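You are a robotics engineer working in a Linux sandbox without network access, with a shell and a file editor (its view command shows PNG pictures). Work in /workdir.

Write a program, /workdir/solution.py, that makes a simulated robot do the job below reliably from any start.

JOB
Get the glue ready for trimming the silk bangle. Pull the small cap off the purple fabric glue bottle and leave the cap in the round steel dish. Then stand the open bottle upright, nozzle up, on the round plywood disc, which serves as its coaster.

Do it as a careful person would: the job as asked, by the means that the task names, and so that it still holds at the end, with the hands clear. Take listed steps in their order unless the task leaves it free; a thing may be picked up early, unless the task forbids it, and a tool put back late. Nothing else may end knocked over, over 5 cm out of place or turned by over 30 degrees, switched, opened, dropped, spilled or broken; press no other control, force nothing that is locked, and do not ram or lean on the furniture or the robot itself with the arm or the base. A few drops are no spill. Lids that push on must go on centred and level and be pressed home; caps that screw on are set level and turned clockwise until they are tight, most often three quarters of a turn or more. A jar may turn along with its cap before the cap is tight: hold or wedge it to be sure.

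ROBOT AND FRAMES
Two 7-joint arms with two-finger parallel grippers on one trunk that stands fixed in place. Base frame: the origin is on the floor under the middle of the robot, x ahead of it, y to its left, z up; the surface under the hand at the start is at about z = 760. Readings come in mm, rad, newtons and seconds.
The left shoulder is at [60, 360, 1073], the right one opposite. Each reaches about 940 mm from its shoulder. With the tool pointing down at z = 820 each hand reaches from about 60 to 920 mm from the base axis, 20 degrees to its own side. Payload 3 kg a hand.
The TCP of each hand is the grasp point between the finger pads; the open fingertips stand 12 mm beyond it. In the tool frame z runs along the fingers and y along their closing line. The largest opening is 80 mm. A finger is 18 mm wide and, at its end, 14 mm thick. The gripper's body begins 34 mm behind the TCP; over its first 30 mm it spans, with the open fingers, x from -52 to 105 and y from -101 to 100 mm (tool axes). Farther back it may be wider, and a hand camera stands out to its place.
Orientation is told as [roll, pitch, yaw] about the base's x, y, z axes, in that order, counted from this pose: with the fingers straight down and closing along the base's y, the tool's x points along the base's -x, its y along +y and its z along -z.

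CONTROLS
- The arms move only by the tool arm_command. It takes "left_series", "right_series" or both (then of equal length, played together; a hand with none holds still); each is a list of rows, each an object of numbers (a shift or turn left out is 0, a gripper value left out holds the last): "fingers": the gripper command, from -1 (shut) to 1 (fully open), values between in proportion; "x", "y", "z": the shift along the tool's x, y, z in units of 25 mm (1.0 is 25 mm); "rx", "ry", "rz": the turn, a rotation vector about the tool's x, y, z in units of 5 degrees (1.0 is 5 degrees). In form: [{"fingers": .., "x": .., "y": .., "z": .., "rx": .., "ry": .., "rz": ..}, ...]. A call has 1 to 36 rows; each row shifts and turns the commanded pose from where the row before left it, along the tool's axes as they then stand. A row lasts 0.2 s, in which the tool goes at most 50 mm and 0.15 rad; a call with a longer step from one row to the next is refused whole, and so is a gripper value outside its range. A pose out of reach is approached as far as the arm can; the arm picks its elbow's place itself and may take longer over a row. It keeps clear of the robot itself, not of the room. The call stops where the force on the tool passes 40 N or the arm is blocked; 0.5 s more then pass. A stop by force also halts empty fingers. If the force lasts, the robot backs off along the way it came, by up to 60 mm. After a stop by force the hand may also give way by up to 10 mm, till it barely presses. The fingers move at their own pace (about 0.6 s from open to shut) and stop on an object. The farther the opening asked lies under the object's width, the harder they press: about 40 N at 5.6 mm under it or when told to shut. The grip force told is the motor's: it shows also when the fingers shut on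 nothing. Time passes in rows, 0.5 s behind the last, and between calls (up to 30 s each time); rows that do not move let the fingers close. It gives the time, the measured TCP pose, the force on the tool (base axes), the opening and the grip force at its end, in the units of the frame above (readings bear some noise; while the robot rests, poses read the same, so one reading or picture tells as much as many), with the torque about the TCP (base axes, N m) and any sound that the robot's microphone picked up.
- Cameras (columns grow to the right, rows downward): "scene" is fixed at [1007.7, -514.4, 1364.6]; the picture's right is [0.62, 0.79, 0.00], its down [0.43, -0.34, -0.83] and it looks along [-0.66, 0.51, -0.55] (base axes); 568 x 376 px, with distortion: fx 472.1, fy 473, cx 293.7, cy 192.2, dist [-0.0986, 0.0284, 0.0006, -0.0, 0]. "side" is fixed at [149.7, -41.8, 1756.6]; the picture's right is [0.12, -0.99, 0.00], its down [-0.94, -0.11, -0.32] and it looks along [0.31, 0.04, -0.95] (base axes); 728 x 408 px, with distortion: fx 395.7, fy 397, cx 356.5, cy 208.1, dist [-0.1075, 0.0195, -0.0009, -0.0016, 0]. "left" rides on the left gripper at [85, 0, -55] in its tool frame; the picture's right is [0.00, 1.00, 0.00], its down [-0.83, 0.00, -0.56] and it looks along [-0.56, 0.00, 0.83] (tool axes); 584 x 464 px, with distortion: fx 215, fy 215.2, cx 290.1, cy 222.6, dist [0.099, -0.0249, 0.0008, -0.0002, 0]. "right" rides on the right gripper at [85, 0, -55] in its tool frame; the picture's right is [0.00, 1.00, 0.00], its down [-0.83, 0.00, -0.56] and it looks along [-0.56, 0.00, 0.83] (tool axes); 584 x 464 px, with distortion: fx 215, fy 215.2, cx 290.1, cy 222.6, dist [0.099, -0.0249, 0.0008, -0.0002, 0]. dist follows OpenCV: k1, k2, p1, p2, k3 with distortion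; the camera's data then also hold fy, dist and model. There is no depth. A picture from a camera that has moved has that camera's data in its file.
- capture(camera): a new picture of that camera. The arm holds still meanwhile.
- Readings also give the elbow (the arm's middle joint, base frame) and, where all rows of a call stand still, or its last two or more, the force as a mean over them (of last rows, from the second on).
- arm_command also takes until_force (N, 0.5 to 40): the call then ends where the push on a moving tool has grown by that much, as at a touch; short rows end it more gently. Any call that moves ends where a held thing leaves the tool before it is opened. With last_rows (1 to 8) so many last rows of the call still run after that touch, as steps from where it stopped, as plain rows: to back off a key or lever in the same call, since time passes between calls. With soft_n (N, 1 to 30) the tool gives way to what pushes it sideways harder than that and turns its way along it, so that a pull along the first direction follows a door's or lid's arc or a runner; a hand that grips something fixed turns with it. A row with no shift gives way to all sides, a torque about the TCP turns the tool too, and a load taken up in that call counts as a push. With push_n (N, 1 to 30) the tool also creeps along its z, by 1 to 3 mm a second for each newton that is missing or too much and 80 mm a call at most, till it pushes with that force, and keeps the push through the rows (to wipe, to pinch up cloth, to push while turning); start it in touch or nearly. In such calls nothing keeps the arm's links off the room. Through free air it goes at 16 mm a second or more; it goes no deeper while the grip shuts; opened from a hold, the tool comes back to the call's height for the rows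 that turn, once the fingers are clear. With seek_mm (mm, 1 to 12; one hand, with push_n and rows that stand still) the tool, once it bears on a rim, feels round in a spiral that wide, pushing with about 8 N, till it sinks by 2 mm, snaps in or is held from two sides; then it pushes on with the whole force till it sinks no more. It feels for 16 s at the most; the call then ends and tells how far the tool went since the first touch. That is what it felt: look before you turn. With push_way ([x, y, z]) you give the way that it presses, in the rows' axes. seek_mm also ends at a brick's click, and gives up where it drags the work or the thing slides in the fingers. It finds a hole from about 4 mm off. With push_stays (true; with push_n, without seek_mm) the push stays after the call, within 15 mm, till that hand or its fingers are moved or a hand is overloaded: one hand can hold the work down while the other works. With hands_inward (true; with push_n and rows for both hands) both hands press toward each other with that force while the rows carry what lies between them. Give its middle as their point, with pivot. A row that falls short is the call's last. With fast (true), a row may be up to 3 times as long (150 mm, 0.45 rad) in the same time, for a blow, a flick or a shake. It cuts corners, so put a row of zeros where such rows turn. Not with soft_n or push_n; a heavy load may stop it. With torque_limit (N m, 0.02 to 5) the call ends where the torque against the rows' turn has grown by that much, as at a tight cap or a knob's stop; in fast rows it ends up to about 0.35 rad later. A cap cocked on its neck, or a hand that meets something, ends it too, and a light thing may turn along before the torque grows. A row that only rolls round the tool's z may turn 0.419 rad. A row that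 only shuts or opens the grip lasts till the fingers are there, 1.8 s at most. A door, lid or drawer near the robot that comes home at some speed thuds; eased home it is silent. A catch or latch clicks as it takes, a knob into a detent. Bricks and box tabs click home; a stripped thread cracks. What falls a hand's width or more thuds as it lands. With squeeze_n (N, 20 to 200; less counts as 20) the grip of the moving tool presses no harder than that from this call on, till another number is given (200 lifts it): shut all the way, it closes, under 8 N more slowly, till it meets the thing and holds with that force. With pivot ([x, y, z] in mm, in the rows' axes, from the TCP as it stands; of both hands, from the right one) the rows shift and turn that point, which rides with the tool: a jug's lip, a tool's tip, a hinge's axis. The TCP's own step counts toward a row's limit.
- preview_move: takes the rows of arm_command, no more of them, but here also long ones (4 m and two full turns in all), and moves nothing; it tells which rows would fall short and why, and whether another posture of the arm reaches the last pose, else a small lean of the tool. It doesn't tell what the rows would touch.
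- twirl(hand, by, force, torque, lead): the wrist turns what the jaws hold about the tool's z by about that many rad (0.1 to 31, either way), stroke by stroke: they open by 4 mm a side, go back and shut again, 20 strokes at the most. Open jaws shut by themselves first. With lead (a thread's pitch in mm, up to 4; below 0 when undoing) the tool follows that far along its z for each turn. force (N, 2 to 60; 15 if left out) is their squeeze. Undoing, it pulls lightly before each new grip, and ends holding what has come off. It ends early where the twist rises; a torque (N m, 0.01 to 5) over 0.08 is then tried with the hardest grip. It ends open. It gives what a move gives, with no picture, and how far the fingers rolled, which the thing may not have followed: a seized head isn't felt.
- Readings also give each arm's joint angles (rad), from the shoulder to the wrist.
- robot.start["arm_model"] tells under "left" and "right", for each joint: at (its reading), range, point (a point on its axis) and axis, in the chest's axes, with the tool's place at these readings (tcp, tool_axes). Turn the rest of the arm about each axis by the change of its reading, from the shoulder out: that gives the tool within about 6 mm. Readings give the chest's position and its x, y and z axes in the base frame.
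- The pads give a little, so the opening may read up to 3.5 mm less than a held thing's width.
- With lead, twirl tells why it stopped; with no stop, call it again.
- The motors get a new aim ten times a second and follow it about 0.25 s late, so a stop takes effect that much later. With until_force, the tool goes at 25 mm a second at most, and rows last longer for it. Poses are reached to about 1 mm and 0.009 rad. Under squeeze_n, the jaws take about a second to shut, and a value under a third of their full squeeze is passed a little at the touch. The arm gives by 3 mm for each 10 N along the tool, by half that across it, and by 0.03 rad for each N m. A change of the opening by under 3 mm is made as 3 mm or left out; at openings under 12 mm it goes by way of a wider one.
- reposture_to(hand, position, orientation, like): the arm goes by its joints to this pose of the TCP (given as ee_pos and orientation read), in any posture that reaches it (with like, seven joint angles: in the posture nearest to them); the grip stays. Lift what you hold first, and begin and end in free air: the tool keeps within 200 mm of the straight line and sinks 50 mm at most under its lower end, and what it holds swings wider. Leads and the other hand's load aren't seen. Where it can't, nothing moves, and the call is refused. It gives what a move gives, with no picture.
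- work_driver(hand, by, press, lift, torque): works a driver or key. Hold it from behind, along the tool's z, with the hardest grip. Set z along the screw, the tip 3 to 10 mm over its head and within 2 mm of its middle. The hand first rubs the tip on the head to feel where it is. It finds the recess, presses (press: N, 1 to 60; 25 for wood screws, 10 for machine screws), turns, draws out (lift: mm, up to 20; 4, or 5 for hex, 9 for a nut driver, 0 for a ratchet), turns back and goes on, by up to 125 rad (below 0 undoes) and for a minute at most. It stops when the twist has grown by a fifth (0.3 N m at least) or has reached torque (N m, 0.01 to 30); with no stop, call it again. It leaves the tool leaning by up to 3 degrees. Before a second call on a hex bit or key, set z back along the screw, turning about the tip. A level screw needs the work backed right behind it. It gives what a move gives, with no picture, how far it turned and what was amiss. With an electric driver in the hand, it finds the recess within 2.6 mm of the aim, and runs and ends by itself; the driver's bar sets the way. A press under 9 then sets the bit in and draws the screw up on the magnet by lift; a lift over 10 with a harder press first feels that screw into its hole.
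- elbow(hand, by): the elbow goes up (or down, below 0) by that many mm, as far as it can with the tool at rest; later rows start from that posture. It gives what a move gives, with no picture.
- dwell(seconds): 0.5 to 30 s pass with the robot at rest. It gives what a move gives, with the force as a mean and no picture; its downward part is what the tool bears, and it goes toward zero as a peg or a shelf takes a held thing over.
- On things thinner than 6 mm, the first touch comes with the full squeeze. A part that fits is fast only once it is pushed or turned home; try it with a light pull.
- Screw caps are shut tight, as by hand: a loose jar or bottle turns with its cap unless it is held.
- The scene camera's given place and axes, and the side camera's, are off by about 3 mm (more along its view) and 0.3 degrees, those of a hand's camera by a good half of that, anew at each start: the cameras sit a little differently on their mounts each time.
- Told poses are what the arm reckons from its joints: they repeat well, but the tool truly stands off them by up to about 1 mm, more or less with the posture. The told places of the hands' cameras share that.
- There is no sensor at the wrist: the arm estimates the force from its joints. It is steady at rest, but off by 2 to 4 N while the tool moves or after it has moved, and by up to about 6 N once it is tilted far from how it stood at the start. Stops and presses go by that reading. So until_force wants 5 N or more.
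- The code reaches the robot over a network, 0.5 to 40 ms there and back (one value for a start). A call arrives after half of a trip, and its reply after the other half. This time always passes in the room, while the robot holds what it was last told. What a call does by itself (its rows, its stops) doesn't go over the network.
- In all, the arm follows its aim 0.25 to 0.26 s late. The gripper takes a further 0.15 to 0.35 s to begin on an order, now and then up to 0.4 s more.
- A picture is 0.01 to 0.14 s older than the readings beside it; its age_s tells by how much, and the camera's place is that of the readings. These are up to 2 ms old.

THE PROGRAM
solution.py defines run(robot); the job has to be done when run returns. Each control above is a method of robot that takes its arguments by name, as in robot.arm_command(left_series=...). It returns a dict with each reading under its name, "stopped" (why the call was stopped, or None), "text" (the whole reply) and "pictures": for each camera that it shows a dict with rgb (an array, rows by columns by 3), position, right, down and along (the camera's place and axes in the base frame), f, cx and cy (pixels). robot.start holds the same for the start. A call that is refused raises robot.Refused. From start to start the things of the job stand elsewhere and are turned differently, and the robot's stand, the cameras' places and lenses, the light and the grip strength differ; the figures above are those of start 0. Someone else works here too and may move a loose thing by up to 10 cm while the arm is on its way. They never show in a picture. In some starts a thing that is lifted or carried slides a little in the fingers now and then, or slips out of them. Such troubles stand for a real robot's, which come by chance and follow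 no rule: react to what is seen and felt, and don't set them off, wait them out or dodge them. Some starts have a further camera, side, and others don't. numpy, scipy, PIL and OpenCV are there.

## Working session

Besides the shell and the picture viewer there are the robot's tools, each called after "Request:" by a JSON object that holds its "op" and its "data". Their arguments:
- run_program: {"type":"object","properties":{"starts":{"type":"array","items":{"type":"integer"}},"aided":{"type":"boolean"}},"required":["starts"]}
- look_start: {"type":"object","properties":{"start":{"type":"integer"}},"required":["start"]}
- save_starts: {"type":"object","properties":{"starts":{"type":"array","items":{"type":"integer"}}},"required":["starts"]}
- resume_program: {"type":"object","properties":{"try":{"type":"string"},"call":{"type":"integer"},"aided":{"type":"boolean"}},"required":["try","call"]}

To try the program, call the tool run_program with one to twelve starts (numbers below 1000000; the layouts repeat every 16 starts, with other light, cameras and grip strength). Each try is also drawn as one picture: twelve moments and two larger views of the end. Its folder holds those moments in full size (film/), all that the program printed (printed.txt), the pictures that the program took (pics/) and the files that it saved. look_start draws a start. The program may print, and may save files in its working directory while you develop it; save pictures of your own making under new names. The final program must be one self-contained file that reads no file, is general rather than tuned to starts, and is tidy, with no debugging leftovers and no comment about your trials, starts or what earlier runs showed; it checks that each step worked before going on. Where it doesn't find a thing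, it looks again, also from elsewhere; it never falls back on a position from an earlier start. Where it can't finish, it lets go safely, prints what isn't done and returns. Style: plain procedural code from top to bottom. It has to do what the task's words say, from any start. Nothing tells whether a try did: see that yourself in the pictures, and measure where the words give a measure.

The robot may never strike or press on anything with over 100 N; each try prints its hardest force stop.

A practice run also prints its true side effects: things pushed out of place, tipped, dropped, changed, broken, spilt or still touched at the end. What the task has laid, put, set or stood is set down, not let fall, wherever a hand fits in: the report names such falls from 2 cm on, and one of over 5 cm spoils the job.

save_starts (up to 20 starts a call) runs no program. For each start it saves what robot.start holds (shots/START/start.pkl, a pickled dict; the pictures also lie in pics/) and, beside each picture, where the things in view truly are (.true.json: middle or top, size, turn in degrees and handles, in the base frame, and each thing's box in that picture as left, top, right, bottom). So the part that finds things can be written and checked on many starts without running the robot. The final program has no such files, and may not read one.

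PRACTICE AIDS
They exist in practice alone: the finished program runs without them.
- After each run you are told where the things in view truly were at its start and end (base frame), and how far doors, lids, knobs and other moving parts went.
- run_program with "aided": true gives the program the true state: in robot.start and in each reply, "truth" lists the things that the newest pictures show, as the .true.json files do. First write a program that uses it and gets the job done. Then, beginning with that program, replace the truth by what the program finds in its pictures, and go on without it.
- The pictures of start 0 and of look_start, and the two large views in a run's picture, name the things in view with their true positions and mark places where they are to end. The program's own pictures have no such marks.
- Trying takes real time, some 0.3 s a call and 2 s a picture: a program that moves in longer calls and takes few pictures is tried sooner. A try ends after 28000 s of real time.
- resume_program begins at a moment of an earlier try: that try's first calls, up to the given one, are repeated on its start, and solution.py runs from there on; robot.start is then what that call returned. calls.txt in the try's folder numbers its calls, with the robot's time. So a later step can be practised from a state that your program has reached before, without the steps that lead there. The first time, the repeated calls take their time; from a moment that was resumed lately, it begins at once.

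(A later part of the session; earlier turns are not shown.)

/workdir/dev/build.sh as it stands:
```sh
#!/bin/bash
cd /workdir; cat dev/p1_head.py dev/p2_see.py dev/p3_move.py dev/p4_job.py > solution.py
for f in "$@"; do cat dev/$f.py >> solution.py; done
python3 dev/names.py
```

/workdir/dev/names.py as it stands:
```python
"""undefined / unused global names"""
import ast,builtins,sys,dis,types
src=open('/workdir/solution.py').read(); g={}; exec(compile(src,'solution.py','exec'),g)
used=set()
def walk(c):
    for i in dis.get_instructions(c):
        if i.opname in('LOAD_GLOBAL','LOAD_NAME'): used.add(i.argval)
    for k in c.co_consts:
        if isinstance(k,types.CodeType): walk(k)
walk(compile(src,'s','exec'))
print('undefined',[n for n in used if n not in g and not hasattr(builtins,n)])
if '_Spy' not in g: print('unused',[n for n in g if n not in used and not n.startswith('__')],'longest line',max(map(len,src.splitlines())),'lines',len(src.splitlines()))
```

```bash
cd /workdir; wc -l solution.py; md5sum solution.py; dev/build.sh; md5sum solution.py; grep -n "truth\|open(\|debug\|dbg" solution.py | head
```

```text
1053 solution.py
f47a029dc650f0ec431b1d4d1bb5e581  solution.py
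undefined []
unused ['run'] longest line 109 lines 1053
f47a029dc650f0ec431b1d4d1bb5e581  solution.py
```

```bash
cd /workdir; sed -n 1,520p solution.py
```

```text
"""Uncap the fabric glue, leave the cap in the steel dish and stand the bottle on the plywood disc.

The right hand picks the bottle up and holds it upright. The left hand pulls the cap off, sets it
into the dish and then watches while the right hand stands the bottle on the disc.
Lengths are in mm, in the base frame unless a comment says otherwise.
"""
import cv2
import numpy as np
from scipy.optimize import minimize
from scipy.spatial.transform import Rotation

UP = np.array([0.0, 0.0, 1.0])
TABLE = 760.0
WORK_AREA = (260.0, 850.0, -520.0, 520.0)  # x from, x to, y from, y to

# The bottle and its cap, as stacks of cones: (from, radius, to, radius, colour) along the axis.
PURPLE, WHITE = 1, 2
BOTTLE_RADIUS, CAP_MIDDLE = 19.0, 136.0
BODY = [(0, 19, 1.5, 19, WHITE), (1.5, 19, 98, 19, PURPLE), (98, 19, 103.5, 17, WHITE),
        (103.5, 17, 107, 11.5, WHITE), (107, 12, 120, 12, WHITE), (120, 12, 121, 8, WHITE)]
CAPPED_BOTTLE = np.array(BODY + [(121, 7, 151, 4.3, PURPLE)])
OPEN_BOTTLE = np.array(BODY + [(121, 5.5, 147, 1.6, WHITE)])
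LOOSE_CAP = np.array([(-15, 7, 15, 4.3, PURPLE)])
CAP_RADIUS, CAP_HALF_LENGTH = 6.0, 15.0

# The round things: radius and height of the upper edge; inside it, the range of log(blue / red)
# and the most that log(brightness) varies.
DISH = {"name": "steel dish", "radius": 47.5, "top": TABLE + 31, "tint": (-0.5, 0.4), "contrast": 3.0}
DISC = {"name": "plywood disc", "radius": 30.0, "top": TABLE + 3, "tint": (-0.9, -0.08), "contrast": 0.5}
DISH_FLOOR = TABLE + 7

# A hand's attitude is (yaw, pitch) in degrees, as its orientation reads, with no roll.
TOOL_DOWN = np.diag([-1.0, 1.0, -1.0])
LEAST_YAW = {"left": -200.0, "right": -110.0}  # yaws count on from here, as the wrist can turn
SIDEWAYS_YAW = -90.0      # the right hand with the upright bottle points to the left
CAP_ATTITUDE = (90.0, 65.0)
WATCH_ATTITUDE = (-65.0, -30.0)
TRAVEL_HEIGHT = 1010.0    # a hand up here clears the standing bottle
CARRY_HEIGHT = TABLE + 50  # the bottle's bottom up here clears the dish
GRIP_HEIGHT = 79.0        # from the bottle's bottom to the pads
GRIP_SLANT = 12.0         # leaning toward the nozzle keeps the wrist off the table when upright
SQUEEZE = 40.0
LOADS = {"left": "cap", "right": "bottle"}
WIDTHS = {"cap": (6.0, 17.0), "bottle": (32.0, 43.0)}  # what the fingers' opening reads on them
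SHOULDERS = {"left": (60.0, 360.0), "right": (60.0, -360.0)}
WRIST_REACH = 785.0       # from the shoulder, as seen from above

readings = {}  # the robot's latest readings
known = {}     # what has been seen and done so far


class Trouble(Exception):
    """A step didn't go as planned; the job goes on from what the robot sees next."""


class NotFound(Exception):
    """A thing wasn't seen from anywhere."""


# ---------------------------------------------------------------- geometry

def unit(vector):
    return vector / np.linalg.norm(vector)


def turn(axis, degrees):
    return Rotation.from_euler(axis, degrees, degrees=True).as_matrix()


def heading(degrees):
    return turn("z", degrees)[:, 0]


def bearing(vector):
    return np.degrees(np.arctan2(vector[1], vector[0]))


def angle(first, second):
    return np.degrees(np.arccos(np.clip(unit(first) @ unit(second), -1, 1)))


def at_height(point, z):
    return np.array([point[0], point[1], z])


def apart(first, second):
    """Distance between two points as seen from above."""
    return np.hypot(first[0] - second[0], first[1] - second[1])


def is_steep(axis):
    return abs(axis[2]) > 0.7


def in_work_area(point):
    return WORK_AREA[0] < point[0] < WORK_AREA[1] and WORK_AREA[2] < point[1] < WORK_AREA[3]


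# ---------------------------------------------------------------- pictures

def ramp(values, low, high):
    return np.clip((values - low) / (high - low), 0, 1)


def make_view(picture):
    """A picture with its camera's data and with maps of the colours that matter."""
    rgb = cv2.GaussianBlur(picture["rgb"].astype(np.float32), (0, 0), 0.7) + 8
    red = np.log(rgb[..., 0] / rgb[..., 1])
    blue = np.log(rgb[..., 2] / rgb[..., 1])
    purple = ramp(np.minimum(np.minimum(red + 0.12, blue - 0.05), blue - red + 0.25), 0.05, 0.2)
    table = np.clip(np.percentile(red, 15), -0.4, -0.2)  # the table is the greenest large thing
    green = ramp(red / table, 0.2, 0.6)
    # What each pixel says for a purple or a white part lying on it. Grey says nothing, as it may
    # be shade or a finger in front; taking off the local mean lets the edges decide.
    evidence = {}
    for colour, votes in ((PURPLE, purple - green), (WHITE, -purple - green)):
        votes = votes - 0.85 * cv2.GaussianBlur(votes, (0, 0), 6)
        evidence[colour] = cv2.resize(votes, None, fx=2, fy=2)
    view = {key: np.asarray(picture[key], float) for key in ("position", "right", "down", "along")}
    view["lens"] = np.array([[picture["f"], 0, picture["cx"]],
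                             [0, picture.get("fy", picture["f"]), picture["cy"]], [0, 0, 1]])
    view["dist"] = np.asarray(picture.get("dist", np.zeros(5)), float)
    view.update(red=np.minimum(red, 0.05), tint=blue - red, light=np.log(rgb[..., 1]),
                purple=purple, green=green, evidence=evidence)
    return view


def project(view, points):
    offset = points - view["position"]
    depth = np.maximum(offset @ view["along"], 1.0)
    x = np.clip(offset @ view["right"] / depth, -1.5, 1.5)
    y = np.clip(offset @ view["down"] / depth, -1.5, 1.5)
    k1, k2, p1, p2, k3 = view["dist"]
    r2 = x * x + y * y
    gain = 1 + r2 * (k1 + r2 * (k2 + r2 * k3))
    bent = np.stack([x * gain + 2 * p1 * x * y + p2 * (r2 + 2 * x * x),
                     y * gain + 2 * p2 * x * y + p1 * (r2 + 2 * y * y)], axis=-1)
    return bent * np.diag(view["lens"])[:2] + view["lens"][:2, 2]


def unproject(view, pixel, z):
    """The point at height z that a pixel shows, or None if its ray doesn't go down to it."""
    x, y = cv2.undistortPoints(np.array([[pixel]], float), view["lens"], view["dist"])[0, 0]
    ray = view["along"] + x * view["right"] + y * view["down"]
    if ray[2] > -0.1 or view["position"][2] < z:
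        return None
    return view["position"] + ray * (z - view["position"][2]) / ray[2]


def sample(view, name, points):
    """A colour map's values at a two-dimensional array of points; 0 outside the picture."""
    return cv2.remap(view[name], project(view, points).astype(np.float32), None, cv2.INTER_LINEAR)


def ray_gap(view, spot, point):
    """How far from a point the view's ray to a spot passes."""
    return np.linalg.norm(np.cross(point - view["position"], unit(spot - view["position"])))


def pixel_size(view, point):
    return np.linalg.norm(point - view["position"]) / view["lens"][0, 0]


# ---------------------------------------------------------------- finding the dish and the disc

def fit_rim(view, thing, centre):
    """Fit a round thing's edge against the green table: its centre and the share of edge seen."""
    angles = np.linspace(0, 2 * np.pi, 60, endpoint=False)
    spokes = np.stack([np.cos(angles), np.sin(angles), 0 * angles], axis=1)
    terms = np.column_stack([spokes[:, :2], np.ones(len(angles))])  # shift in x, in y, swelling
    pixel = max(1.0, pixel_size(view, centre))
    tolerance = 1.0 + 0.5 * pixel
    for reach in (11.0, 8.0):
        radii = thing["radius"] + np.arange(-reach, reach + 0.1, 0.5)
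        red = sample(view, "red", centre + spokes[:, None] * radii[:, None])
        red = cv2.GaussianBlur(red, (0, 0), pixel, sigmaY=0.5)
        fall = red[:, :-4] - red[:, 4:]
        edge = radii[2:-2][fall.argmax(axis=1)] - thing["radius"]
        clear = fall.max(axis=1) > 0.05 / pixel
        solved = np.zeros(3)
        for width in np.geomspace(reach, tolerance, 8):
            weighted = terms.T * clear / (1 + ((edge - terms @ solved) / width) ** 4)
            solved = np.linalg.solve(weighted @ terms + np.diag([0.1, 0.1, 2]), weighted @ edge)
        centre = centre + [solved[0], solved[1], 0]
    if not -2.5 < solved[2] < 2.5 + 1.5 * pixel:  # blur makes bright things look a little larger
        return centre, 0.0
    return centre, np.mean(clear & (abs(edge - terms @ solved) < tolerance))


def round_sightings(view, thing):
    """Places where one view shows a round thing of the right size and look, with their merit."""
    step = 3.0
    x, y = np.meshgrid(np.arange(WORK_AREA[0] - 60, WORK_AREA[1] + 60, step),
                       np.arange(WORK_AREA[2] - 60, WORK_AREA[3] + 60, step))
    grid = np.stack([x, y, np.full_like(x, thing["top"])], axis=-1)
    green, tint, light = (sample(view, name, grid) for name in ("green", "tint", "light"))
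    inner = (1 - green) * ((light > 0) & (tint > thing["tint"][0]) & (tint < thing["tint"][1]))
    offsets = np.arange(-20, 21) * step
    beyond = np.hypot(*np.meshgrid(offsets, offsets)) - thing["radius"]
    inside, around = beyond < -2, (beyond > 4) & (beyond < 11)
    score = (cv2.filter2D(inner, -1, inside / inside.sum())
             * cv2.filter2D(green, -1, around / around.sum()))
    sightings = []
    for _ in range(5):
        peak = np.unravel_index(score.argmax(), score.shape)
        if score[peak] < 0.3:
            break
        centre, share = fit_rim(view, thing, grid[peak])
        distance = np.hypot(x - centre[0], y - centre[1])
        if share > 0.55 and in_work_area(centre):
            dark, bright = np.percentile(light[distance < thing["radius"] - 6], [15, 85])
            if bright - dark < thing["contrast"]:
                sightings.append((share * score[peak], centre))
        score[distance < thing["radius"]] = 0
    return sightings


def find_round(views, thing):
    """Centre of the dish's or the disc's top, by the views' joint vote; None if none shows it."""
    sightings = [(merit, centre, pixel_size(view, centre))
                 for view in views for merit, centre in round_sightings(view, thing)]
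    best_vote, best = 0.45, None
    for _, centre, _ in sightings:
        group = [other for other in sightings if apart(other[1], centre) < 15]
        vote = sum(merit for merit, _, _ in group)
        if vote > best_vote:
            best_vote = vote
            best = np.average([other for _, other, _ in group], axis=0,
                              weights=[merit / pixel ** 2 for merit, _, pixel in group])
    return best


def round_near(view, thing, centre):
    """The thing's centre if it is still near the given one, though part of it may be hidden."""
    fits = [fit_rim(view, thing, centre + [x, y, 0]) for x, y in ((4, 0), (0, 4), (-4, 0), (0, -4))]
    found, share = max(fits, key=lambda fit: fit[1])
    return found if share > 0.5 and apart(found, centre) < 10 else None


# ---------------------------------------------------------------- finding the bottle and the cap

def draw(view, shape, base, axis):
    """A shape's colours as the view would show them, at double size, with their window in it."""
    across = unit(np.cross(axis, view["position"] - base) + 1e-6)
    angles = np.linspace(0, 2 * np.pi, 20, endpoint=False)
    ring = np.outer(np.cos(angles), across) + np.outer(np.sin(angles), np.cross(axis, across))
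    points = base + shape[:, [0, 2], None, None] * axis + shape[:, [1, 3], None, None] * ring
    pixels = 2 * project(view, points).reshape(len(shape), -1, 2) + 0.5
    size = view["evidence"][PURPLE].shape[::-1]
    low = np.clip(pixels.min(axis=(0, 1)).astype(int) - 1, 0, np.subtract(size, 1))
    high = np.clip(pixels.max(axis=(0, 1)).astype(int) + 2, low + 1, size)
    canvas = np.zeros((high - low)[::-1], np.uint8)
    eye = (view["position"] - base) @ axis
    for part in np.argsort(-np.maximum(shape[:, 0] - eye, eye - shape[:, 2])):
        hull = cv2.convexHull(np.round((pixels[part] - low) * 16).astype(np.int32))
        cv2.fillConvexPoly(canvas, hull, int(shape[part, 4]), shift=4)
    return canvas, (slice(low[1], high[1]), slice(low[0], high[0]))


def support(views, shape, base, axis):
    """How much the views' colours speak for a shape in this pose."""
    total = 0.0
    for view in views:
        canvas, window = draw(view, shape, base, axis)
        for colour in (PURPLE, WHITE):
            total += view["evidence"][colour][window][canvas == colour].sum()
    return total


def purple_share(view, shape, base, axis):
    """The share of a shape's purple parts that is purple in the view, less the share that is green."""
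    canvas, window = draw(view, shape, base, axis)
    rows, columns = np.nonzero(canvas == PURPLE)
    if len(rows) < 80:
        return 0.0
    pixels = (rows + window[0].start) // 2, (columns + window[1].start) // 2
    return np.mean(view["purple"][pixels] - view["green"][pixels])


def fit_shape(views, shape, pose_of, steps, stiffness=0.0):
    """Vary pose_of's parameters about zero till the shape fits best: (support, base, axis)."""
    def cost(x):
        return np.sum(stiffness * x * x) - support(views, shape, *pose_of(x * steps))

    x = np.zeros(len(steps))
    for size in (1.0, -0.5):
        simplex = x + size * np.vstack([np.zeros(len(x)), np.eye(len(x))])
        x = minimize(cost, x, method="Nelder-Mead", options={
            "initial_simplex": simplex, "xatol": 0.02, "fatol": 5, "maxfev": 80 * len(x)}).x
    return (-cost(x), *pose_of(x * steps))


def fit_lying(views, shape, middle, offset):
    """Fit a shape lying level, whose point at offset along its axis is near middle."""
    def pose_at(yaw, x=0.0, y=0.0):
        return middle + [x, y, 0] - offset * heading(yaw), heading(yaw)

    first = max(range(0, 360, 15), key=lambda yaw: support(views, shape, *pose_at(yaw)))
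    fits = [fit_shape(views, shape, lambda p, yaw=yaw: pose_at(yaw + p[2], p[0], p[1]), [5, 5, 8])
            for yaw in (first, first + 180)]
    return max(fits, key=lambda fit: fit[0])


def fit_standing(views, shape, base, axis=UP):
    """Fit a shape standing upright, or on its head, near base."""
    return fit_shape(views, shape, lambda p: (base + [p[0], p[1], 0], axis), [6, 6])


def purple_spots(views, z, least, most, possible=lambda view, spot: True):
    """Places at height z of the purple patches whose area in mm^2 is within the limits."""
    spots = []
    for view in views:
        mask = cv2.morphologyEx((view["purple"] > 0.5).astype(np.uint8), cv2.MORPH_CLOSE,
                                np.ones((3, 3), np.uint8))
        count, _, stats, centroids = cv2.connectedComponentsWithStats(mask)
        for label in range(1, count):
            point = unproject(view, centroids[label], z)
            if point is None or not in_work_area(point) or stats[label, cv2.CC_STAT_AREA] < 12:
                continue
            scale = (point - view["position"]) @ view["along"] / view["lens"][0, 0]
            area = stats[label, cv2.CC_STAT_AREA] * scale ** 2
            if least < area < most and possible(view, point) and all(apart(point, old) > 8 for old in spots):
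                spots.append(point)
    return spots


def best_fit(views, shape, fits):
    """The best of the fits that some view clearly shows: (base, axis), or None."""
    for _, base, axis in sorted(fits, key=lambda fit: -fit[0]):
        if max(purple_share(view, shape, base, axis) for view in views) > 0.55:
            return base, axis
    return None


def find_bottle(views, shape):
    """The bottle, lying or standing on the table: (middle of its bottom, way to its nozzle)."""
    label_middle = 46.0
    fits = [fit_lying(views, shape, spot, label_middle)
            for spot in purple_spots(views, TABLE + BOTTLE_RADIUS, 600, 9000)]
    fits += [fit_standing(views, shape, at_height(spot, TABLE + 1))
             for spot in purple_spots(views, TABLE + label_middle, 400, 9000)]
    return best_fit(views, shape, fits)


def find_cap(views, floor, possible):
    """The loose cap, lying or standing at a possible place: (its middle, way to its tip)."""
    fits = [fit_lying(views, LOOSE_CAP, spot, 0.0)
            for spot in purple_spots(views, floor + CAP_RADIUS, 100, 650, possible)]
    fits += [fit_standing(views, LOOSE_CAP, spot, axis) for axis in (UP, -UP)
             for spot in purple_spots(views, floor + CAP_HALF_LENGTH, 80, 650, possible)]
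    return best_fit(views, LOOSE_CAP, fits)


def fit_held(views, shape, base, axis, tcp, tool):
    """Fit the bottle between the pads of a hand, beginning at the pose that it last had there."""
    reach = (tcp - base) @ axis
    gripped, closing = base + reach * axis, tool[:, 1]
    across = unit(np.cross(axis, closing))

    def pose_of(p):
        way = unit(axis + np.radians(p[2]) * across + np.radians(p[4]) * closing)
        return gripped + p[0] * axis + p[1] * across + p[3] * closing - reach * way, way

    # The pads let it slide and swing between them, but not toward either of them.
    return fit_shape(views, shape, pose_of, np.array([5, 4, 5, 2, 1.5]),
                     stiffness=np.array([8, 8, 8, 30, 150]))[1:]


def fit_resting(view, shape, base, axis):
    """Fit a nearly upright bottle whose bottom's edge rests at the height of base."""
    def pose_of(p):
        way = unit(axis + [np.radians(p[2]), np.radians(p[3]), 0])
        return base + [p[0], p[1], BOTTLE_RADIUS * np.hypot(way[0], way[1])], way

    return fit_shape([view], shape, pose_of, np.array([4, 4, 2, 3]), stiffness=np.array([0, 0, 20, 20]))[1:]


def measure_room(views):
    """A grid over the table in front of the robot, and each point's distance from anything on it."""
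    step = 5.0
    x, y = np.meshgrid(np.arange(*WORK_AREA[:2], step), np.arange(*WORK_AREA[2:], step))
    grid = np.stack([x, y, np.full_like(x, TABLE)], axis=-1)
    green = np.max([cv2.blur(sample(view, "green", grid), (3, 3)) for view in views], axis=0)
    bare = np.pad((green > 0.4).astype(np.uint8), 1)
    return x, y, step * cv2.distanceTransform(bare, cv2.DIST_L2, 5)[1:-1, 1:-1]


# ---------------------------------------------------------------- moving the hands

def tool_axes(yaw, pitch, roll=0.0):
    return turn("xyz", [roll, pitch, yaw]) @ TOOL_DOWN


def position_of(hand):
    return np.array(readings[hand + "_ee_pos"], float)


def attitude_of(hand):
    """(yaw, pitch, roll) in degrees."""
    roll, pitch, yaw = np.degrees(readings[hand + "_orientation"])
    return np.array([(yaw - LEAST_YAW[hand]) % 360 + LEAST_YAW[hand], pitch, roll])


def tool_of(hand):
    return tool_axes(*attitude_of(hand))


def grips(hand, thing):
    least, most = WIDTHS[thing]
    return least < readings[hand + "_grip_width"] < most and readings[hand + "_finger_force"] > 5


def holds(hand):
    """Whether the left hand has the cap, or the right hand the bottle."""
    return grips(hand, LOADS[hand])


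def look(robot, *cameras):
    return [make_view(robot.capture(camera=camera)["pictures"][camera]) for camera in cameras]


def look_everywhere(robot):
    return look(robot, *robot.start["pictures"])


def command(robot, hand, rows, **options):
    """Play rows on one hand. Returns whether they ended at a touch that was asked for."""
    held = [side for side in LOADS if holds(side) and not (side == hand and "fingers" in rows[0])]
    reply = robot.arm_command(**{hand + "_series": rows}, **options)
    readings.update(reply, heard=reply.get("heard") or "")
    stop = readings["stopped"] or ""
    for side in held:
        if not holds(side):
            known[LOADS[side]] = position_of(side)
            raise Trouble(f"the {LOADS[side]} slipped out of the {side} hand")
    if stop and "as much as was asked" not in stop:
        raise Trouble(stop)
    return bool(stop)


def move(robot, hand, position, attitude=None, step=30.0, must_arrive=True, **options):
    """Go in a straight line while turning evenly, and settle. Returns whether a touch ended it."""
    start, first = position_of(hand), attitude_of(hand)
    last = first if attitude is None else np.array([*attitude, 0.0])
    count = int(max(np.linalg.norm(position - start) / step, np.linalg.norm(last - first) / 6)) + 1
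    tools = [tool_axes(*angles) for angles in np.linspace(first, last, count + 1)]
    rows = []
    for before, after in zip(tools, tools[1:]):
        shift = before.T @ (position - start) / count / 25
        twist = Rotation.from_matrix(before.T @ after).as_rotvec(degrees=True) / 5
        rows.append(dict(zip(("x", "y", "z", "rx", "ry", "rz"), map(float, [*shift, *twist]))))
    rows += [{}, {}]
    for begin in range(0, len(rows), 36):
        if command(robot, hand, rows[begin:begin + 36], **options):
            return True
    miss = Rotation.from_matrix(tools[-1].T @ tool_of(hand)).magnitude()
    if must_arrive and (np.linalg.norm(position - position_of(hand)) > 8 or miss > 0.08):
        known["cramped"] = hand
        raise Trouble(f"the {hand} hand fell short of its aim")
    return False


def open_to(robot, hand, width):
    if abs(readings[hand + "_grip_width"] - width) > 3 or holds(hand):
        command(robot, hand, [{"fingers": width / 40 - 1}, {}])


def shut(robot, hand, thing):
    """Shut the fingers. Returns whether they got the thing."""
    command(robot, hand, [{"fingers": -1}, {}, {}], squeeze_n=SQUEEZE)
    return grips(hand, thing)


def back_off(robot, hand, distance):
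    move(robot, hand, position_of(hand) - distance * tool_of(hand)[:, 2], step=20, must_arrive=False)


def rise(robot, hand):
    if position_of(hand)[2] < TRAVEL_HEIGHT - 30:
        move(robot, hand, at_height(position_of(hand), TRAVEL_HEIGHT), must_arrive=False)


def travel(robot, hand, position, attitude=(0.0, 0.0)):
    """Go up, across and down, so that the hand passes over all that stands on the table."""
    rise(robot, hand)
    move(robot, hand, at_height(position, max(position[2], TRAVEL_HEIGHT)), attitude, step=40)
    if position[2] < TRAVEL_HEIGHT:
        move(robot, hand, position, attitude)


def held_bottle():
    """The bottle in the right hand as last seen there: (middle of its bottom, way to its nozzle)."""
    base, axis = known["hold"]
    return position_of("right") + tool_of("right") @ base, tool_of("right") @ axis


def note_hold(base, axis):
    known["hold"] = tool_of("right").T @ (base - position_of("right")), tool_of("right").T @ axis


def grip_slant():
    """By how many degrees the right hand points down when the bottle in it is upright."""
    axis = known["hold"][1]
    return np.degrees(np.arctan2(-axis[2], axis[0]))


def carry(robot, bottom, **options):
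    """Bring the held bottle's bottom to a point, as upright as a hand pointing down allows."""
    attitude = SIDEWAYS_YAW, 90 - max(grip_slant(), 6.0)
    position = bottom - tool_axes(*attitude) @ known["hold"][0]
    return move(robot, "right", position, attitude, **options)


def carry_over(robot, point):
    """Carry the upright bottle, clear of the dish, until it is above a point."""
    bottom = held_bottle()[0]
    if bottom[2] < CARRY_HEIGHT - 15:
        carry(robot, at_height(bottom, CARRY_HEIGHT), step=15)
    if apart(bottom, point) > 3:
        carry(robot, at_height(point, CARRY_HEIGHT))
```

```bash
cd /workdir; sed -n 520,1060p solution.py
```

```text
        carry(robot, at_height(point, CARRY_HEIGHT))


def make_way_for(robot, hand, point):
    """Take the other hand out to its own side if it is near where this one is to work."""
    if hand == "right":
        if position_of("left")[1] < min(point[1] + 320, 580) or position_of("left")[2] < 950:
            travel(robot, "left", np.array([450, np.clip(point[1] + 350, 350, 600), 1040]))
    elif holds("right"):
        if position_of("right")[1] > max(point[1] - 225, -500):
            carry_over(robot, [min(position_of("right")[0], 560), max(point[1] - 250, -520)])
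    elif position_of("right")[1] > max(point[1] - 320, -530):
        travel(robot, "right", np.array([450, np.clip(point[1] - 350, -550, -250), 1040]))


def unwind(robot, hand):
    """Take an arm that is at the end of its reach or of a joint back to its first posture."""
    position, orientation, joints = ([float(value) for value in robot.start[hand + key]]
                                     for key in ("_ee_pos", "_orientation", "_joint angles"))
    rise(robot, hand)
    make_way_for(robot, hand, position)
    readings.update(robot.reposture_to(hand=hand, position=position, orientation=orientation, like=joints))


def search(robot, hand, finder, around, name):
    """Look for a thing with all cameras, then with one hand's camera from places round a point."""
    found = finder(look_everywhere(robot))
    shoulder = at_height(SHOULDERS[hand], TRAVEL_HEIGHT)
    for ahead, aside in ((0, 0), (0, 200), (130, 0), (0, -200), (130, 300), (130, -300), (-90, 100)):
        if found is not None:
            return found
        way = np.array([np.clip(around[0] + ahead, 400, 700) - shoulder[0],
                        np.clip(np.clip(around[1] + aside, -480, 480) - shoulder[1], -580, 580), 0])
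        station = shoulder + unit(way) * min(np.linalg.norm(way), WRIST_REACH)
        make_way_for(robot, hand, station)
        travel(robot, hand, station)
        found = finder(look_everywhere(robot))
    if found is None:
        raise NotFound(f"the {name} is nowhere to be seen")
    return found


# ---------------------------------------------------------------- the bottle

def bottle_shape():
    return OPEN_BOTTLE if known["cap off"] else CAPPED_BOTTLE


def free_spot(wish):
    """A place on the table near the wished one, within both hands' reach, with room round it."""
    x, y, room = known["room"]
    for thing in (DISH, DISC):
        centre = known[thing["name"]]
        room = np.minimum(room, np.hypot(x - centre[0], y - centre[1]) - thing["radius"])
    score = np.minimum(room, 120) - 0.25 * np.hypot(x - wish[0], y - wish[1])
    score[(x < 440) | (x > 640) | (y < -280) | (y > 100)] = -np.inf
    best = np.unravel_index(score.argmax(), score.shape)
    return np.array([x[best], y[best], TABLE])


def work_spot():
    """A free place for handling the bottle, where it leaves the left hand room at the dish."""
    return free_spot([530, np.clip(known[DISH["name"]][1] - 250, -130, 0)])


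def choose_grip(base, axis, height):
    """How to take the bottle: (hand, distance from its bottom, yaw, pitch).

    The right hand, with its camera on the nozzle's side, can then stand it up. Where that hand or
    its wrist doesn't get so far, the bottle is taken in another way, only to lay it better.
    """
    if is_steep(axis):
        return "right", height, SIDEWAYS_YAW, 90 - GRIP_SLANT
    yaw = (bearing(-axis) + 60) % 360 - 60
    wrist = base + height * axis - 200 * tool_axes(yaw, -GRIP_SLANT)[:, 2]
    if apart(wrist, SHOULDERS["right"]) > WRIST_REACH and not holds("left"):
        return "left", height - 10, (yaw + 90) % 180 - 90, -GRIP_SLANT
    if yaw > 210:
        return "right", height - 20, yaw - 180, 0.0
    return "right", height, yaw, -GRIP_SLANT


def close_in_on_bottle(robot, base, axis, height):
    """Bring a hand near the bottle, following it until two close looks agree.

    Returns that hand, the point and the attitude for its grasp, and the bottle's pose.
    """
    near = False
    for _ in range(6):
        if not near:
            hand, reach, yaw, pitch = choose_grip(base, axis, height)
            make_way_for(robot, hand, base + reach * axis)
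        stand_off = base + reach * axis - (65 if near else 130) * tool_axes(yaw, pitch)[:, 2]
        (move if near else travel)(robot, hand, stand_off, (yaw, pitch))
        found = find_bottle(look(robot, hand), bottle_shape())
        if found is None:
            raise Trouble("the bottle is no longer where it was seen")
        shift, swing = np.linalg.norm(found[0] - base), angle(found[1], axis)
        yaw += (bearing(found[1]) - bearing(axis) + 180) % 360 - 180
        base, axis = found
        known["bottle"] = base
        if near and shift < 5 and swing < 4:
            return hand, base + reach * axis, (yaw, pitch), found
        near = shift < 20 and swing < 10
    raise Trouble("the bottle doesn't lie still")


def lay_bottle_down(robot, hand, spot, attitude):
    """Lay the bottle, held level, on a spot, with the hand turned to that attitude."""
    move(robot, hand, at_height(spot, position_of(hand)[2]), attitude)
    move(robot, hand, spot + (BOTTLE_RADIUS + 12) * UP, step=10)
    move(robot, hand, spot + (BOTTLE_RADIUS - 2) * UP, step=2, until_force=6)
    known["bottle"] = spot
    open_to(robot, hand, 60)
    back_off(robot, hand, 100)


def grip_bottle(robot):
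    """Find the bottle on the table and grip it. Returns the hand that has it."""
    open_to(robot, "right", 80)
    base, axis = search(robot, "right", lambda views: find_bottle(views, bottle_shape()),
                        known["bottle"], "glue bottle")
    # If something was in the fingers' way before, try with a narrower hand at another place.
    shift, width = ((0, 60), (5, 50), (-12, 50))[known["misses"] % 3]
    hand, grasp, attitude, (base, axis) = close_in_on_bottle(robot, base, axis, GRIP_HEIGHT + shift)
    open_to(robot, hand, width)
    move(robot, hand, grasp - 45 * tool_axes(*attitude)[:, 2], attitude)
    move(robot, hand, grasp, attitude, step=3, until_force=7)
    if np.linalg.norm(position_of(hand) - grasp) > 7:
        known["misses"] += 1
        raise Trouble("something is in the way of the fingers")
    if not shut(robot, hand, "bottle"):
        raise Trouble("the fingers missed the bottle")
    note_hold(base, axis)
    return hand


def points_down(hand):
    return attitude_of(hand)[1] < 45


def hold_bottle(robot):
    """See to it that the right hand holds the bottle upright."""
    for _ in range(3):
        hand = "right" if holds("right") else grip_bottle(robot)
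        if not points_down(hand):
            return
        spot, height, (yaw, pitch, _) = work_spot(), CARRY_HEIGHT + BOTTLE_RADIUS, attitude_of(hand)
        make_way_for(robot, hand, spot)
        move(robot, hand, at_height(position_of(hand), height), step=10)
        if hand == "left":
            lay_bottle_down(robot, hand, spot, (yaw, pitch))
        elif known["hold"][1][0] < 0:
            lay_bottle_down(robot, hand, spot, (150.0, 0.0))
        else:
            move(robot, hand, at_height(spot, height), (0.0, pitch))
            carry(robot, at_height(spot, CARRY_HEIGHT))
            return
    raise Trouble("the bottle isn't in the hand")


def check_hold(views):
    """Measure how the bottle sits in the right hand now."""
    base, axis = fit_held(views, bottle_shape(), *held_bottle(), position_of("right"), tool_of("right"))
    note_hold(base, axis)
    known["bottle"] = base


def lower_bottle(robot, point):
    """Lower the upright bottle on to a point until it touches."""
    known["bottle"] = point
    carry(robot, point + 10 * UP, step=10)
    for depth in (4, 8, 12):
        touched = carry(robot, point - depth * UP, step=1.5, until_force=6)
        if touched and held_bottle()[0][2] < point[2] + 5:
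            break


def release_bottle(robot):
    open_to(robot, "right", 70)
    back_off(robot, "right", 50)
    move(robot, "right", position_of("right") - 50 * tool_of("right")[:, 2] + 40 * UP)


def stand_bottle_on_table(robot, spot):
    make_way_for(robot, "right", spot)
    carry_over(robot, spot)
    lower_bottle(robot, spot)
    release_bottle(robot)


def regrip_if_askew(robot):
    """If the bottle has slid too far to work with, stand it on the table to take it anew."""
    base, axis = known["hold"]
    if not (-2 < grip_slant() < 24 and 62 < -base @ axis < 92):
        stand_bottle_on_table(robot, free_spot(position_of("right")))
        raise Trouble("the bottle slid in the fingers and is taken anew")


# ---------------------------------------------------------------- step 1: pull the cap off

def cap_is_on(robot):
    """Whether the right hand's camera shows the cap on the held bottle, however far that slid."""
    view = look(robot, "right")[0]
    base, axis = fit_held([view], CAPPED_BOTTLE, *held_bottle(), position_of("right"), tool_of("right"))
    return purple_share(view, LOOSE_CAP, base + CAP_MIDDLE * axis, axis) > 0.4


def held_cap():
    base, axis = held_bottle()
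    return base + CAP_MIDDLE * axis


def grip_cap(robot):
    """Bring the left hand to the cap on the held bottle and shut its fingers on it."""
    way = tool_axes(*CAP_ATTITUDE)[:, 2]
    open_to(robot, "left", 80)
    move(robot, "left", held_cap() - 130 * way, CAP_ATTITUDE)
    check_hold(look(robot, "left", "right"))
    regrip_if_askew(robot)
    carry(robot, held_bottle()[0])
    open_to(robot, "left", 36)
    move(robot, "left", held_cap() - 50 * way, CAP_ATTITUDE)
    check_hold(look(robot, "left", "right"))
    move(robot, "left", held_cap() - 30 * way, CAP_ATTITUDE)
    move(robot, "left", held_cap(), CAP_ATTITUDE, step=4, until_force=8)
    if np.linalg.norm(held_cap() - position_of("left")) > 5 or not shut(robot, "left", "cap"):
        raise Trouble("the fingers missed the cap")


def pull_cap_off(robot):
    hold_bottle(robot)
    spot = known["cap"] = work_spot()
    make_way_for(robot, "right", spot)
    carry_over(robot, spot)
    known["cap off"] = not cap_is_on(robot)
    if known["cap off"]:
        return
    check_hold(look(robot, "right"))
    regrip_if_askew(robot)
    carry(robot, spot + 12 * UP, step=5, until_force=8)
    grip_cap(robot)
    try:
        move(robot, "left", position_of("left") + 33 * held_bottle()[1], CAP_ATTITUDE, step=3)
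    finally:
        known["cap off"] = "pop" in readings["heard"]
    move(robot, "left", position_of("left") + [0, 45, 0], CAP_ATTITUDE, step=15)
    move(robot, "left", at_height(position_of("left"), TABLE + 75) + [0, 65, 0], CAP_ATTITUDE, step=20)
    known["cap off"] = not cap_is_on(robot)
    if not known["cap off"]:
        raise Trouble("the cap is still on the bottle")


# ---------------------------------------------------------------- step 2: leave the cap in the dish

def in_dish(point):
    return apart(point, known[DISH["name"]]) < 0.6 * DISH["radius"]  # its wall mirrors the cap


def on_open_table(view, spot):
    """Whether a purple patch seen at a spot belongs neither to the dish nor to the held bottle."""
    base, axis = held_bottle()
    return (ray_gap(view, spot, known[DISH["name"]] - 10 * UP) > 0.8 * DISH["radius"]
            and not (holds("right") and ray_gap(view, spot, base + 50 * axis) < 55))


def find_loose_cap(views):
    """The cap in the dish or on the table: (its middle, way to its tip), or None."""
    dish = find_round(views, DISH)
    if dish is not None:
        known[DISH["name"]] = dish
    return (find_cap(views, DISH_FLOOR, lambda view, spot: in_dish(spot))
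            or find_cap(views, TABLE, on_open_table))


def pinch_cap(robot, hand, middle, axis):
    """Follow the fallen cap till it is right below a hand, and lift it. Returns whether it came."""
    least_yaw = -135 if hand == "left" else -45
    for _ in range(5):
        attitude = (0.0 if is_steep(axis) else (bearing(axis) - least_yaw) % 180 + least_yaw), 0.0
        make_way_for(robot, hand, middle)
        (move if apart(position_of(hand), middle) < 40 else travel)(robot, hand, middle + 75 * UP, attitude)
        found = find_loose_cap(look(robot, hand))
        if found is None:
            raise Trouble("the cap is no longer where it was seen")
        still = apart(found[0], middle) < 3 and angle(found[1], axis) < 10
        middle, axis = found
        known["cap"] = middle
        if still:
            break
    floor = middle - (CAP_HALF_LENGTH if is_steep(axis) else CAP_RADIUS) * UP
    open_to(robot, hand, 24)
    move(robot, hand, floor + 50 * UP, attitude)
    if move(robot, hand, floor + 14 * UP, attitude, step=2, until_force=6):
        back_off(robot, hand, 2)
    if not shut(robot, hand, "cap"):
        open_to(robot, hand, 24)
    move(robot, hand, position_of(hand) + 60 * UP, step=15)
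    return grips(hand, "cap")


def lay_cap_on_table(robot, hand, spot):
    for point in (position_of(hand), spot):
        move(robot, hand, at_height(point, TABLE + 75), (0.0, 0.0))
    move(robot, hand, spot + 35 * UP, step=15)
    move(robot, hand, spot + 15 * UP, step=2, until_force=6)
    known["cap"] = spot
    open_to(robot, hand, 24)
    back_off(robot, hand, 100)


def pick_up_cap(robot):
    """Find the fallen cap and take it with the left hand. Returns whether the fingers got it."""
    open_to(robot, "left", 80)
    middle, axis = search(robot, "left", find_loose_cap, known["cap"], "cap")
    if apart(middle, SHOULDERS["left"]) < WRIST_REACH:
        return pinch_cap(robot, "left", middle, axis)
    # It is too far off, so the right hand puts the bottle aside and brings the cap nearer.
    stand_bottle_on_table(robot, free_spot([530, max(middle[1] + 250, 80)]))
    if pinch_cap(robot, "right", middle, axis):
        lay_cap_on_table(robot, "right", free_spot([500, known["bottle"][1] - 260]))
    raise Trouble("the cap lay beyond the left hand's reach")


def locate_dish(robot):
    """Hold the left hand low over the dish, following the dish until it is right below."""
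    dish = known[DISH["name"]]
    close = True
    for _ in range(7):
        make_way_for(robot, "left", dish)
        move(robot, "left", dish + ([0, 0, 30] if close else [70, 0, 90]), (0.0, 0.0))
        views = look(robot, "left")
        found = round_near(views[0], DISH, dish)
        if found is None:
            found = find_round(views, DISH)
        if found is None and close:
            close = False
            continue
        if found is None:
            found = search(robot, "left", lambda views: find_round(views, DISH), dish, DISH["name"])
        shift = apart(found, dish)
        dish = known[DISH["name"]] = found
        if close and shift < 6:
            return dish
        close = shift < 30
    raise Trouble("the dish doesn't stay in place")


def set_cap_down(robot):
    """Lower the cap to the dish's floor and let go of it."""
    dish = known["cap"] = locate_dish(robot)
    move(robot, "left", at_height(dish, DISH_FLOOR + 30), (0.0, 0.0), step=4, until_force=7)
    if move(robot, "left", at_height(dish, DISH_FLOOR + 15), (0.0, 0.0), step=1.5, until_force=6):
        back_off(robot, "left", 2)
    if position_of("left")[2] > DISH_FLOOR + 25:
        back_off(robot, "left", 50)
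        raise Trouble("the hand met something above the dish's floor")
    open_to(robot, "left", 22)
    back_off(robot, "left", 50)
    move(robot, "left", dish + [40, 0, 100], (0.0, 0.0))


def leave_cap_in_dish(robot):
    if holds("right") or not holds("left") or apart(known["bottle"], known[DISH["name"]]) < 230:
        hold_bottle(robot)  # in the hand, it can be kept out of the way
    if not holds("left") and cap_is_on(robot):
        known["cap off"] = False
        raise Trouble("the cap fell back on to the nozzle")
    if holds("left") or pick_up_cap(robot):
        set_cap_down(robot)
    known["cap"] = search(robot, "left", find_loose_cap, known["cap"], "cap")[0]
    if not in_dish(known["cap"]):
        raise Trouble("the cap isn't in the dish")
    known["cap in dish"] = True


# ---------------------------------------------------------------- step 3: stand the bottle on the disc

def bring_bottle_over_disc(robot):
    """Hold the bottle just above the disc while the left hand watches. Returns the disc's centre."""
    disc = known[DISC["name"]]
    for _ in range(5):
        post = at_height(disc - 115 * heading(WATCH_ATTITUDE[0]), TABLE + 165)
        if position_of("left")[1] < max(disc[1], position_of("right")[1]) + 95:
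            make_way_for(robot, "right", max(disc, position_of("right"), key=lambda point: point[1]))
        carry_over(robot, disc)
        open_to(robot, "left", 80)
        (move if apart(position_of("left"), post) < 60 else travel)(robot, "left", post, WATCH_ATTITUDE)
        views = look(robot, "left")
        check_hold(views)
        regrip_if_askew(robot)
        found = find_round(views, DISC)
        if found is None:
            found = search(robot, "left", lambda views: find_round(views, DISC), disc, DISC["name"])
        shift, disc = apart(found, disc), found
        known[DISC["name"]] = disc
        if shift < 25 and apart(position_of("left"), post) < 10:
            carry(robot, disc + 15 * UP, step=10)
            views = look(robot, "left")
            check_hold(views)
            if round_near(views[0], DISC, disc) is not None:
                return disc
    raise Trouble("the disc doesn't stay in place")


def centre_bottle_on_disc(robot, disc):
    """Lower the bottle on to the disc, and anew until one picture shows it in the disc's middle."""
    aim = disc
    for _ in range(4):
        lower_bottle(robot, aim)
        view = look(robot, "left")[0]
        seen = round_near(view, DISC, disc)
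        if seen is None:
            break
        base, axis = fit_resting(view, OPEN_BOTTLE, seen, held_bottle()[1])
        if apart(base, seen) < 3.5:
            return
        aim = aim + at_height(seen - base, 0)
        move(robot, "right", position_of("right") + 8 * UP, step=4)
    raise Trouble("the bottle didn't come down in the middle of the disc")


def stands_on_disc(view, disc):
    """Whether the view shows the bottle standing wholly on the disc."""
    _, base, axis = fit_standing([view], OPEN_BOTTLE, disc)
    seen = round_near(view, DISC, disc)
    return (seen is not None and purple_share(view, OPEN_BOTTLE, base, axis) > 0.5
            and apart(base, seen) < DISC["radius"] - BOTTLE_RADIUS - 3)


def stand_bottle_on_disc(robot):
    hold_bottle(robot)
    disc = bring_bottle_over_disc(robot)
    centre_bottle_on_disc(robot, disc)
    release_bottle(robot)
    if not any(stands_on_disc(view, disc) for view in look(robot, "left", "right")):
        raise Trouble("the bottle doesn't stand wholly on the disc")
    known["bottle on disc"] = True


# ---------------------------------------------------------------- the job

def survey(robot):
    """Look over the table from above and note where the things are."""
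    travel(robot, "left", np.array([450.0, 260.0, 1060.0]))
    travel(robot, "right", np.array([450.0, -160.0, 1060.0]))
    views = look_everywhere(robot)
    known["room"] = measure_room(views)
    known["bottle"] = middle = np.array([np.mean(WORK_AREA[:2]), np.mean(WORK_AREA[2:]), TABLE])
    for thing in (DISH, DISC):
        centre = find_round(views, thing)
        if centre is None:
            centre = search(robot, "left", lambda views: find_round(views, thing), middle, thing["name"])
        known[thing["name"]] = centre
    known["surveyed"] = True


def get_clear(robot):
    """Open the hands that hold nothing and draw them out from wherever they are."""
    readings.update(robot.dwell(seconds=1.5))  # what has fallen comes to rest
    if holds("left") and not known["cap off"]:
        known["cap off"] = holds("right") and not cap_is_on(robot)
        if not known["cap off"]:
            open_to(robot, "left", 36)
    for hand, width in (("left", 24), ("right", 60)):
        if not holds(hand) and position_of(hand)[2] < TRAVEL_HEIGHT - 30:
            opening = readings[hand + "_grip_width"]
            open_to(robot, hand, 60 if grips(hand, "bottle") else max(opening, width))
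            back_off(robot, hand, 80)
    if holds("left") and not points_down("left") and apart(position_of("left"), position_of("right")) < 100:
        move(robot, "left", position_of("left") + 20 * UP, step=10)
        back_off(robot, "left", 110)
    hand = known.pop("cramped", None)
    if hand and not holds(hand):
        unwind(robot, hand)


def put_everything_down(robot):
    """Set whatever is still held on the table."""
    if holds("left"):
        spot = free_spot(position_of("left"))
        make_way_for(robot, "left", spot)
        lay_cap_on_table(robot, "left", spot)
    if holds("right"):
        spot = free_spot(position_of("right") - [0, 150, 0])
        if points_down("right"):
            make_way_for(robot, "right", spot)
            lay_bottle_down(robot, "right", spot, None)
        else:
            stand_bottle_on_table(robot, spot)


def withdraw(robot):
    """Put down what is held and lift both hands clear of the things."""
    for _ in range(3):
        try:
            put_everything_down(robot)
            for hand, outward in (("left", 60), ("right", -20)):
                aim = at_height(position_of(hand), TRAVEL_HEIGHT) + [0, outward, 0]
                move(robot, hand, aim, must_arrive=False)
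            return
        except (Trouble, robot.Refused) as trouble:
            print("While withdrawing:", trouble)


STEPS = (("surveyed", survey, "find the things"),
         ("cap off", pull_cap_off, "pull the cap off the bottle"),
         ("cap in dish", leave_cap_in_dish, "leave the cap in the steel dish"),
         ("bottle on disc", stand_bottle_on_disc, "stand the bottle on the plywood disc"))


def run(robot):
    readings.update(robot.start, heard="")
    known.clear()
    known.update({goal: False for goal, _, _ in STEPS}, misses=0)
    troubled = False
    for _ in range(30):
        try:
            if troubled:
                get_clear(robot)
                troubled = False
            steps = [step for goal, step, _ in STEPS if not known[goal]]
            if not steps:
                break
            steps[0](robot)
        except (Trouble, robot.Refused) as trouble:
            print("Trying again:", trouble)
            troubled = True
        except NotFound as reason:
            print("Giving up:", reason)
            break
    withdraw(robot)
    undone = [words for goal, _, words in STEPS if not known[goal]]
    print("Not done: " + "; ".join(undone) if undone else "The job is done.")
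```

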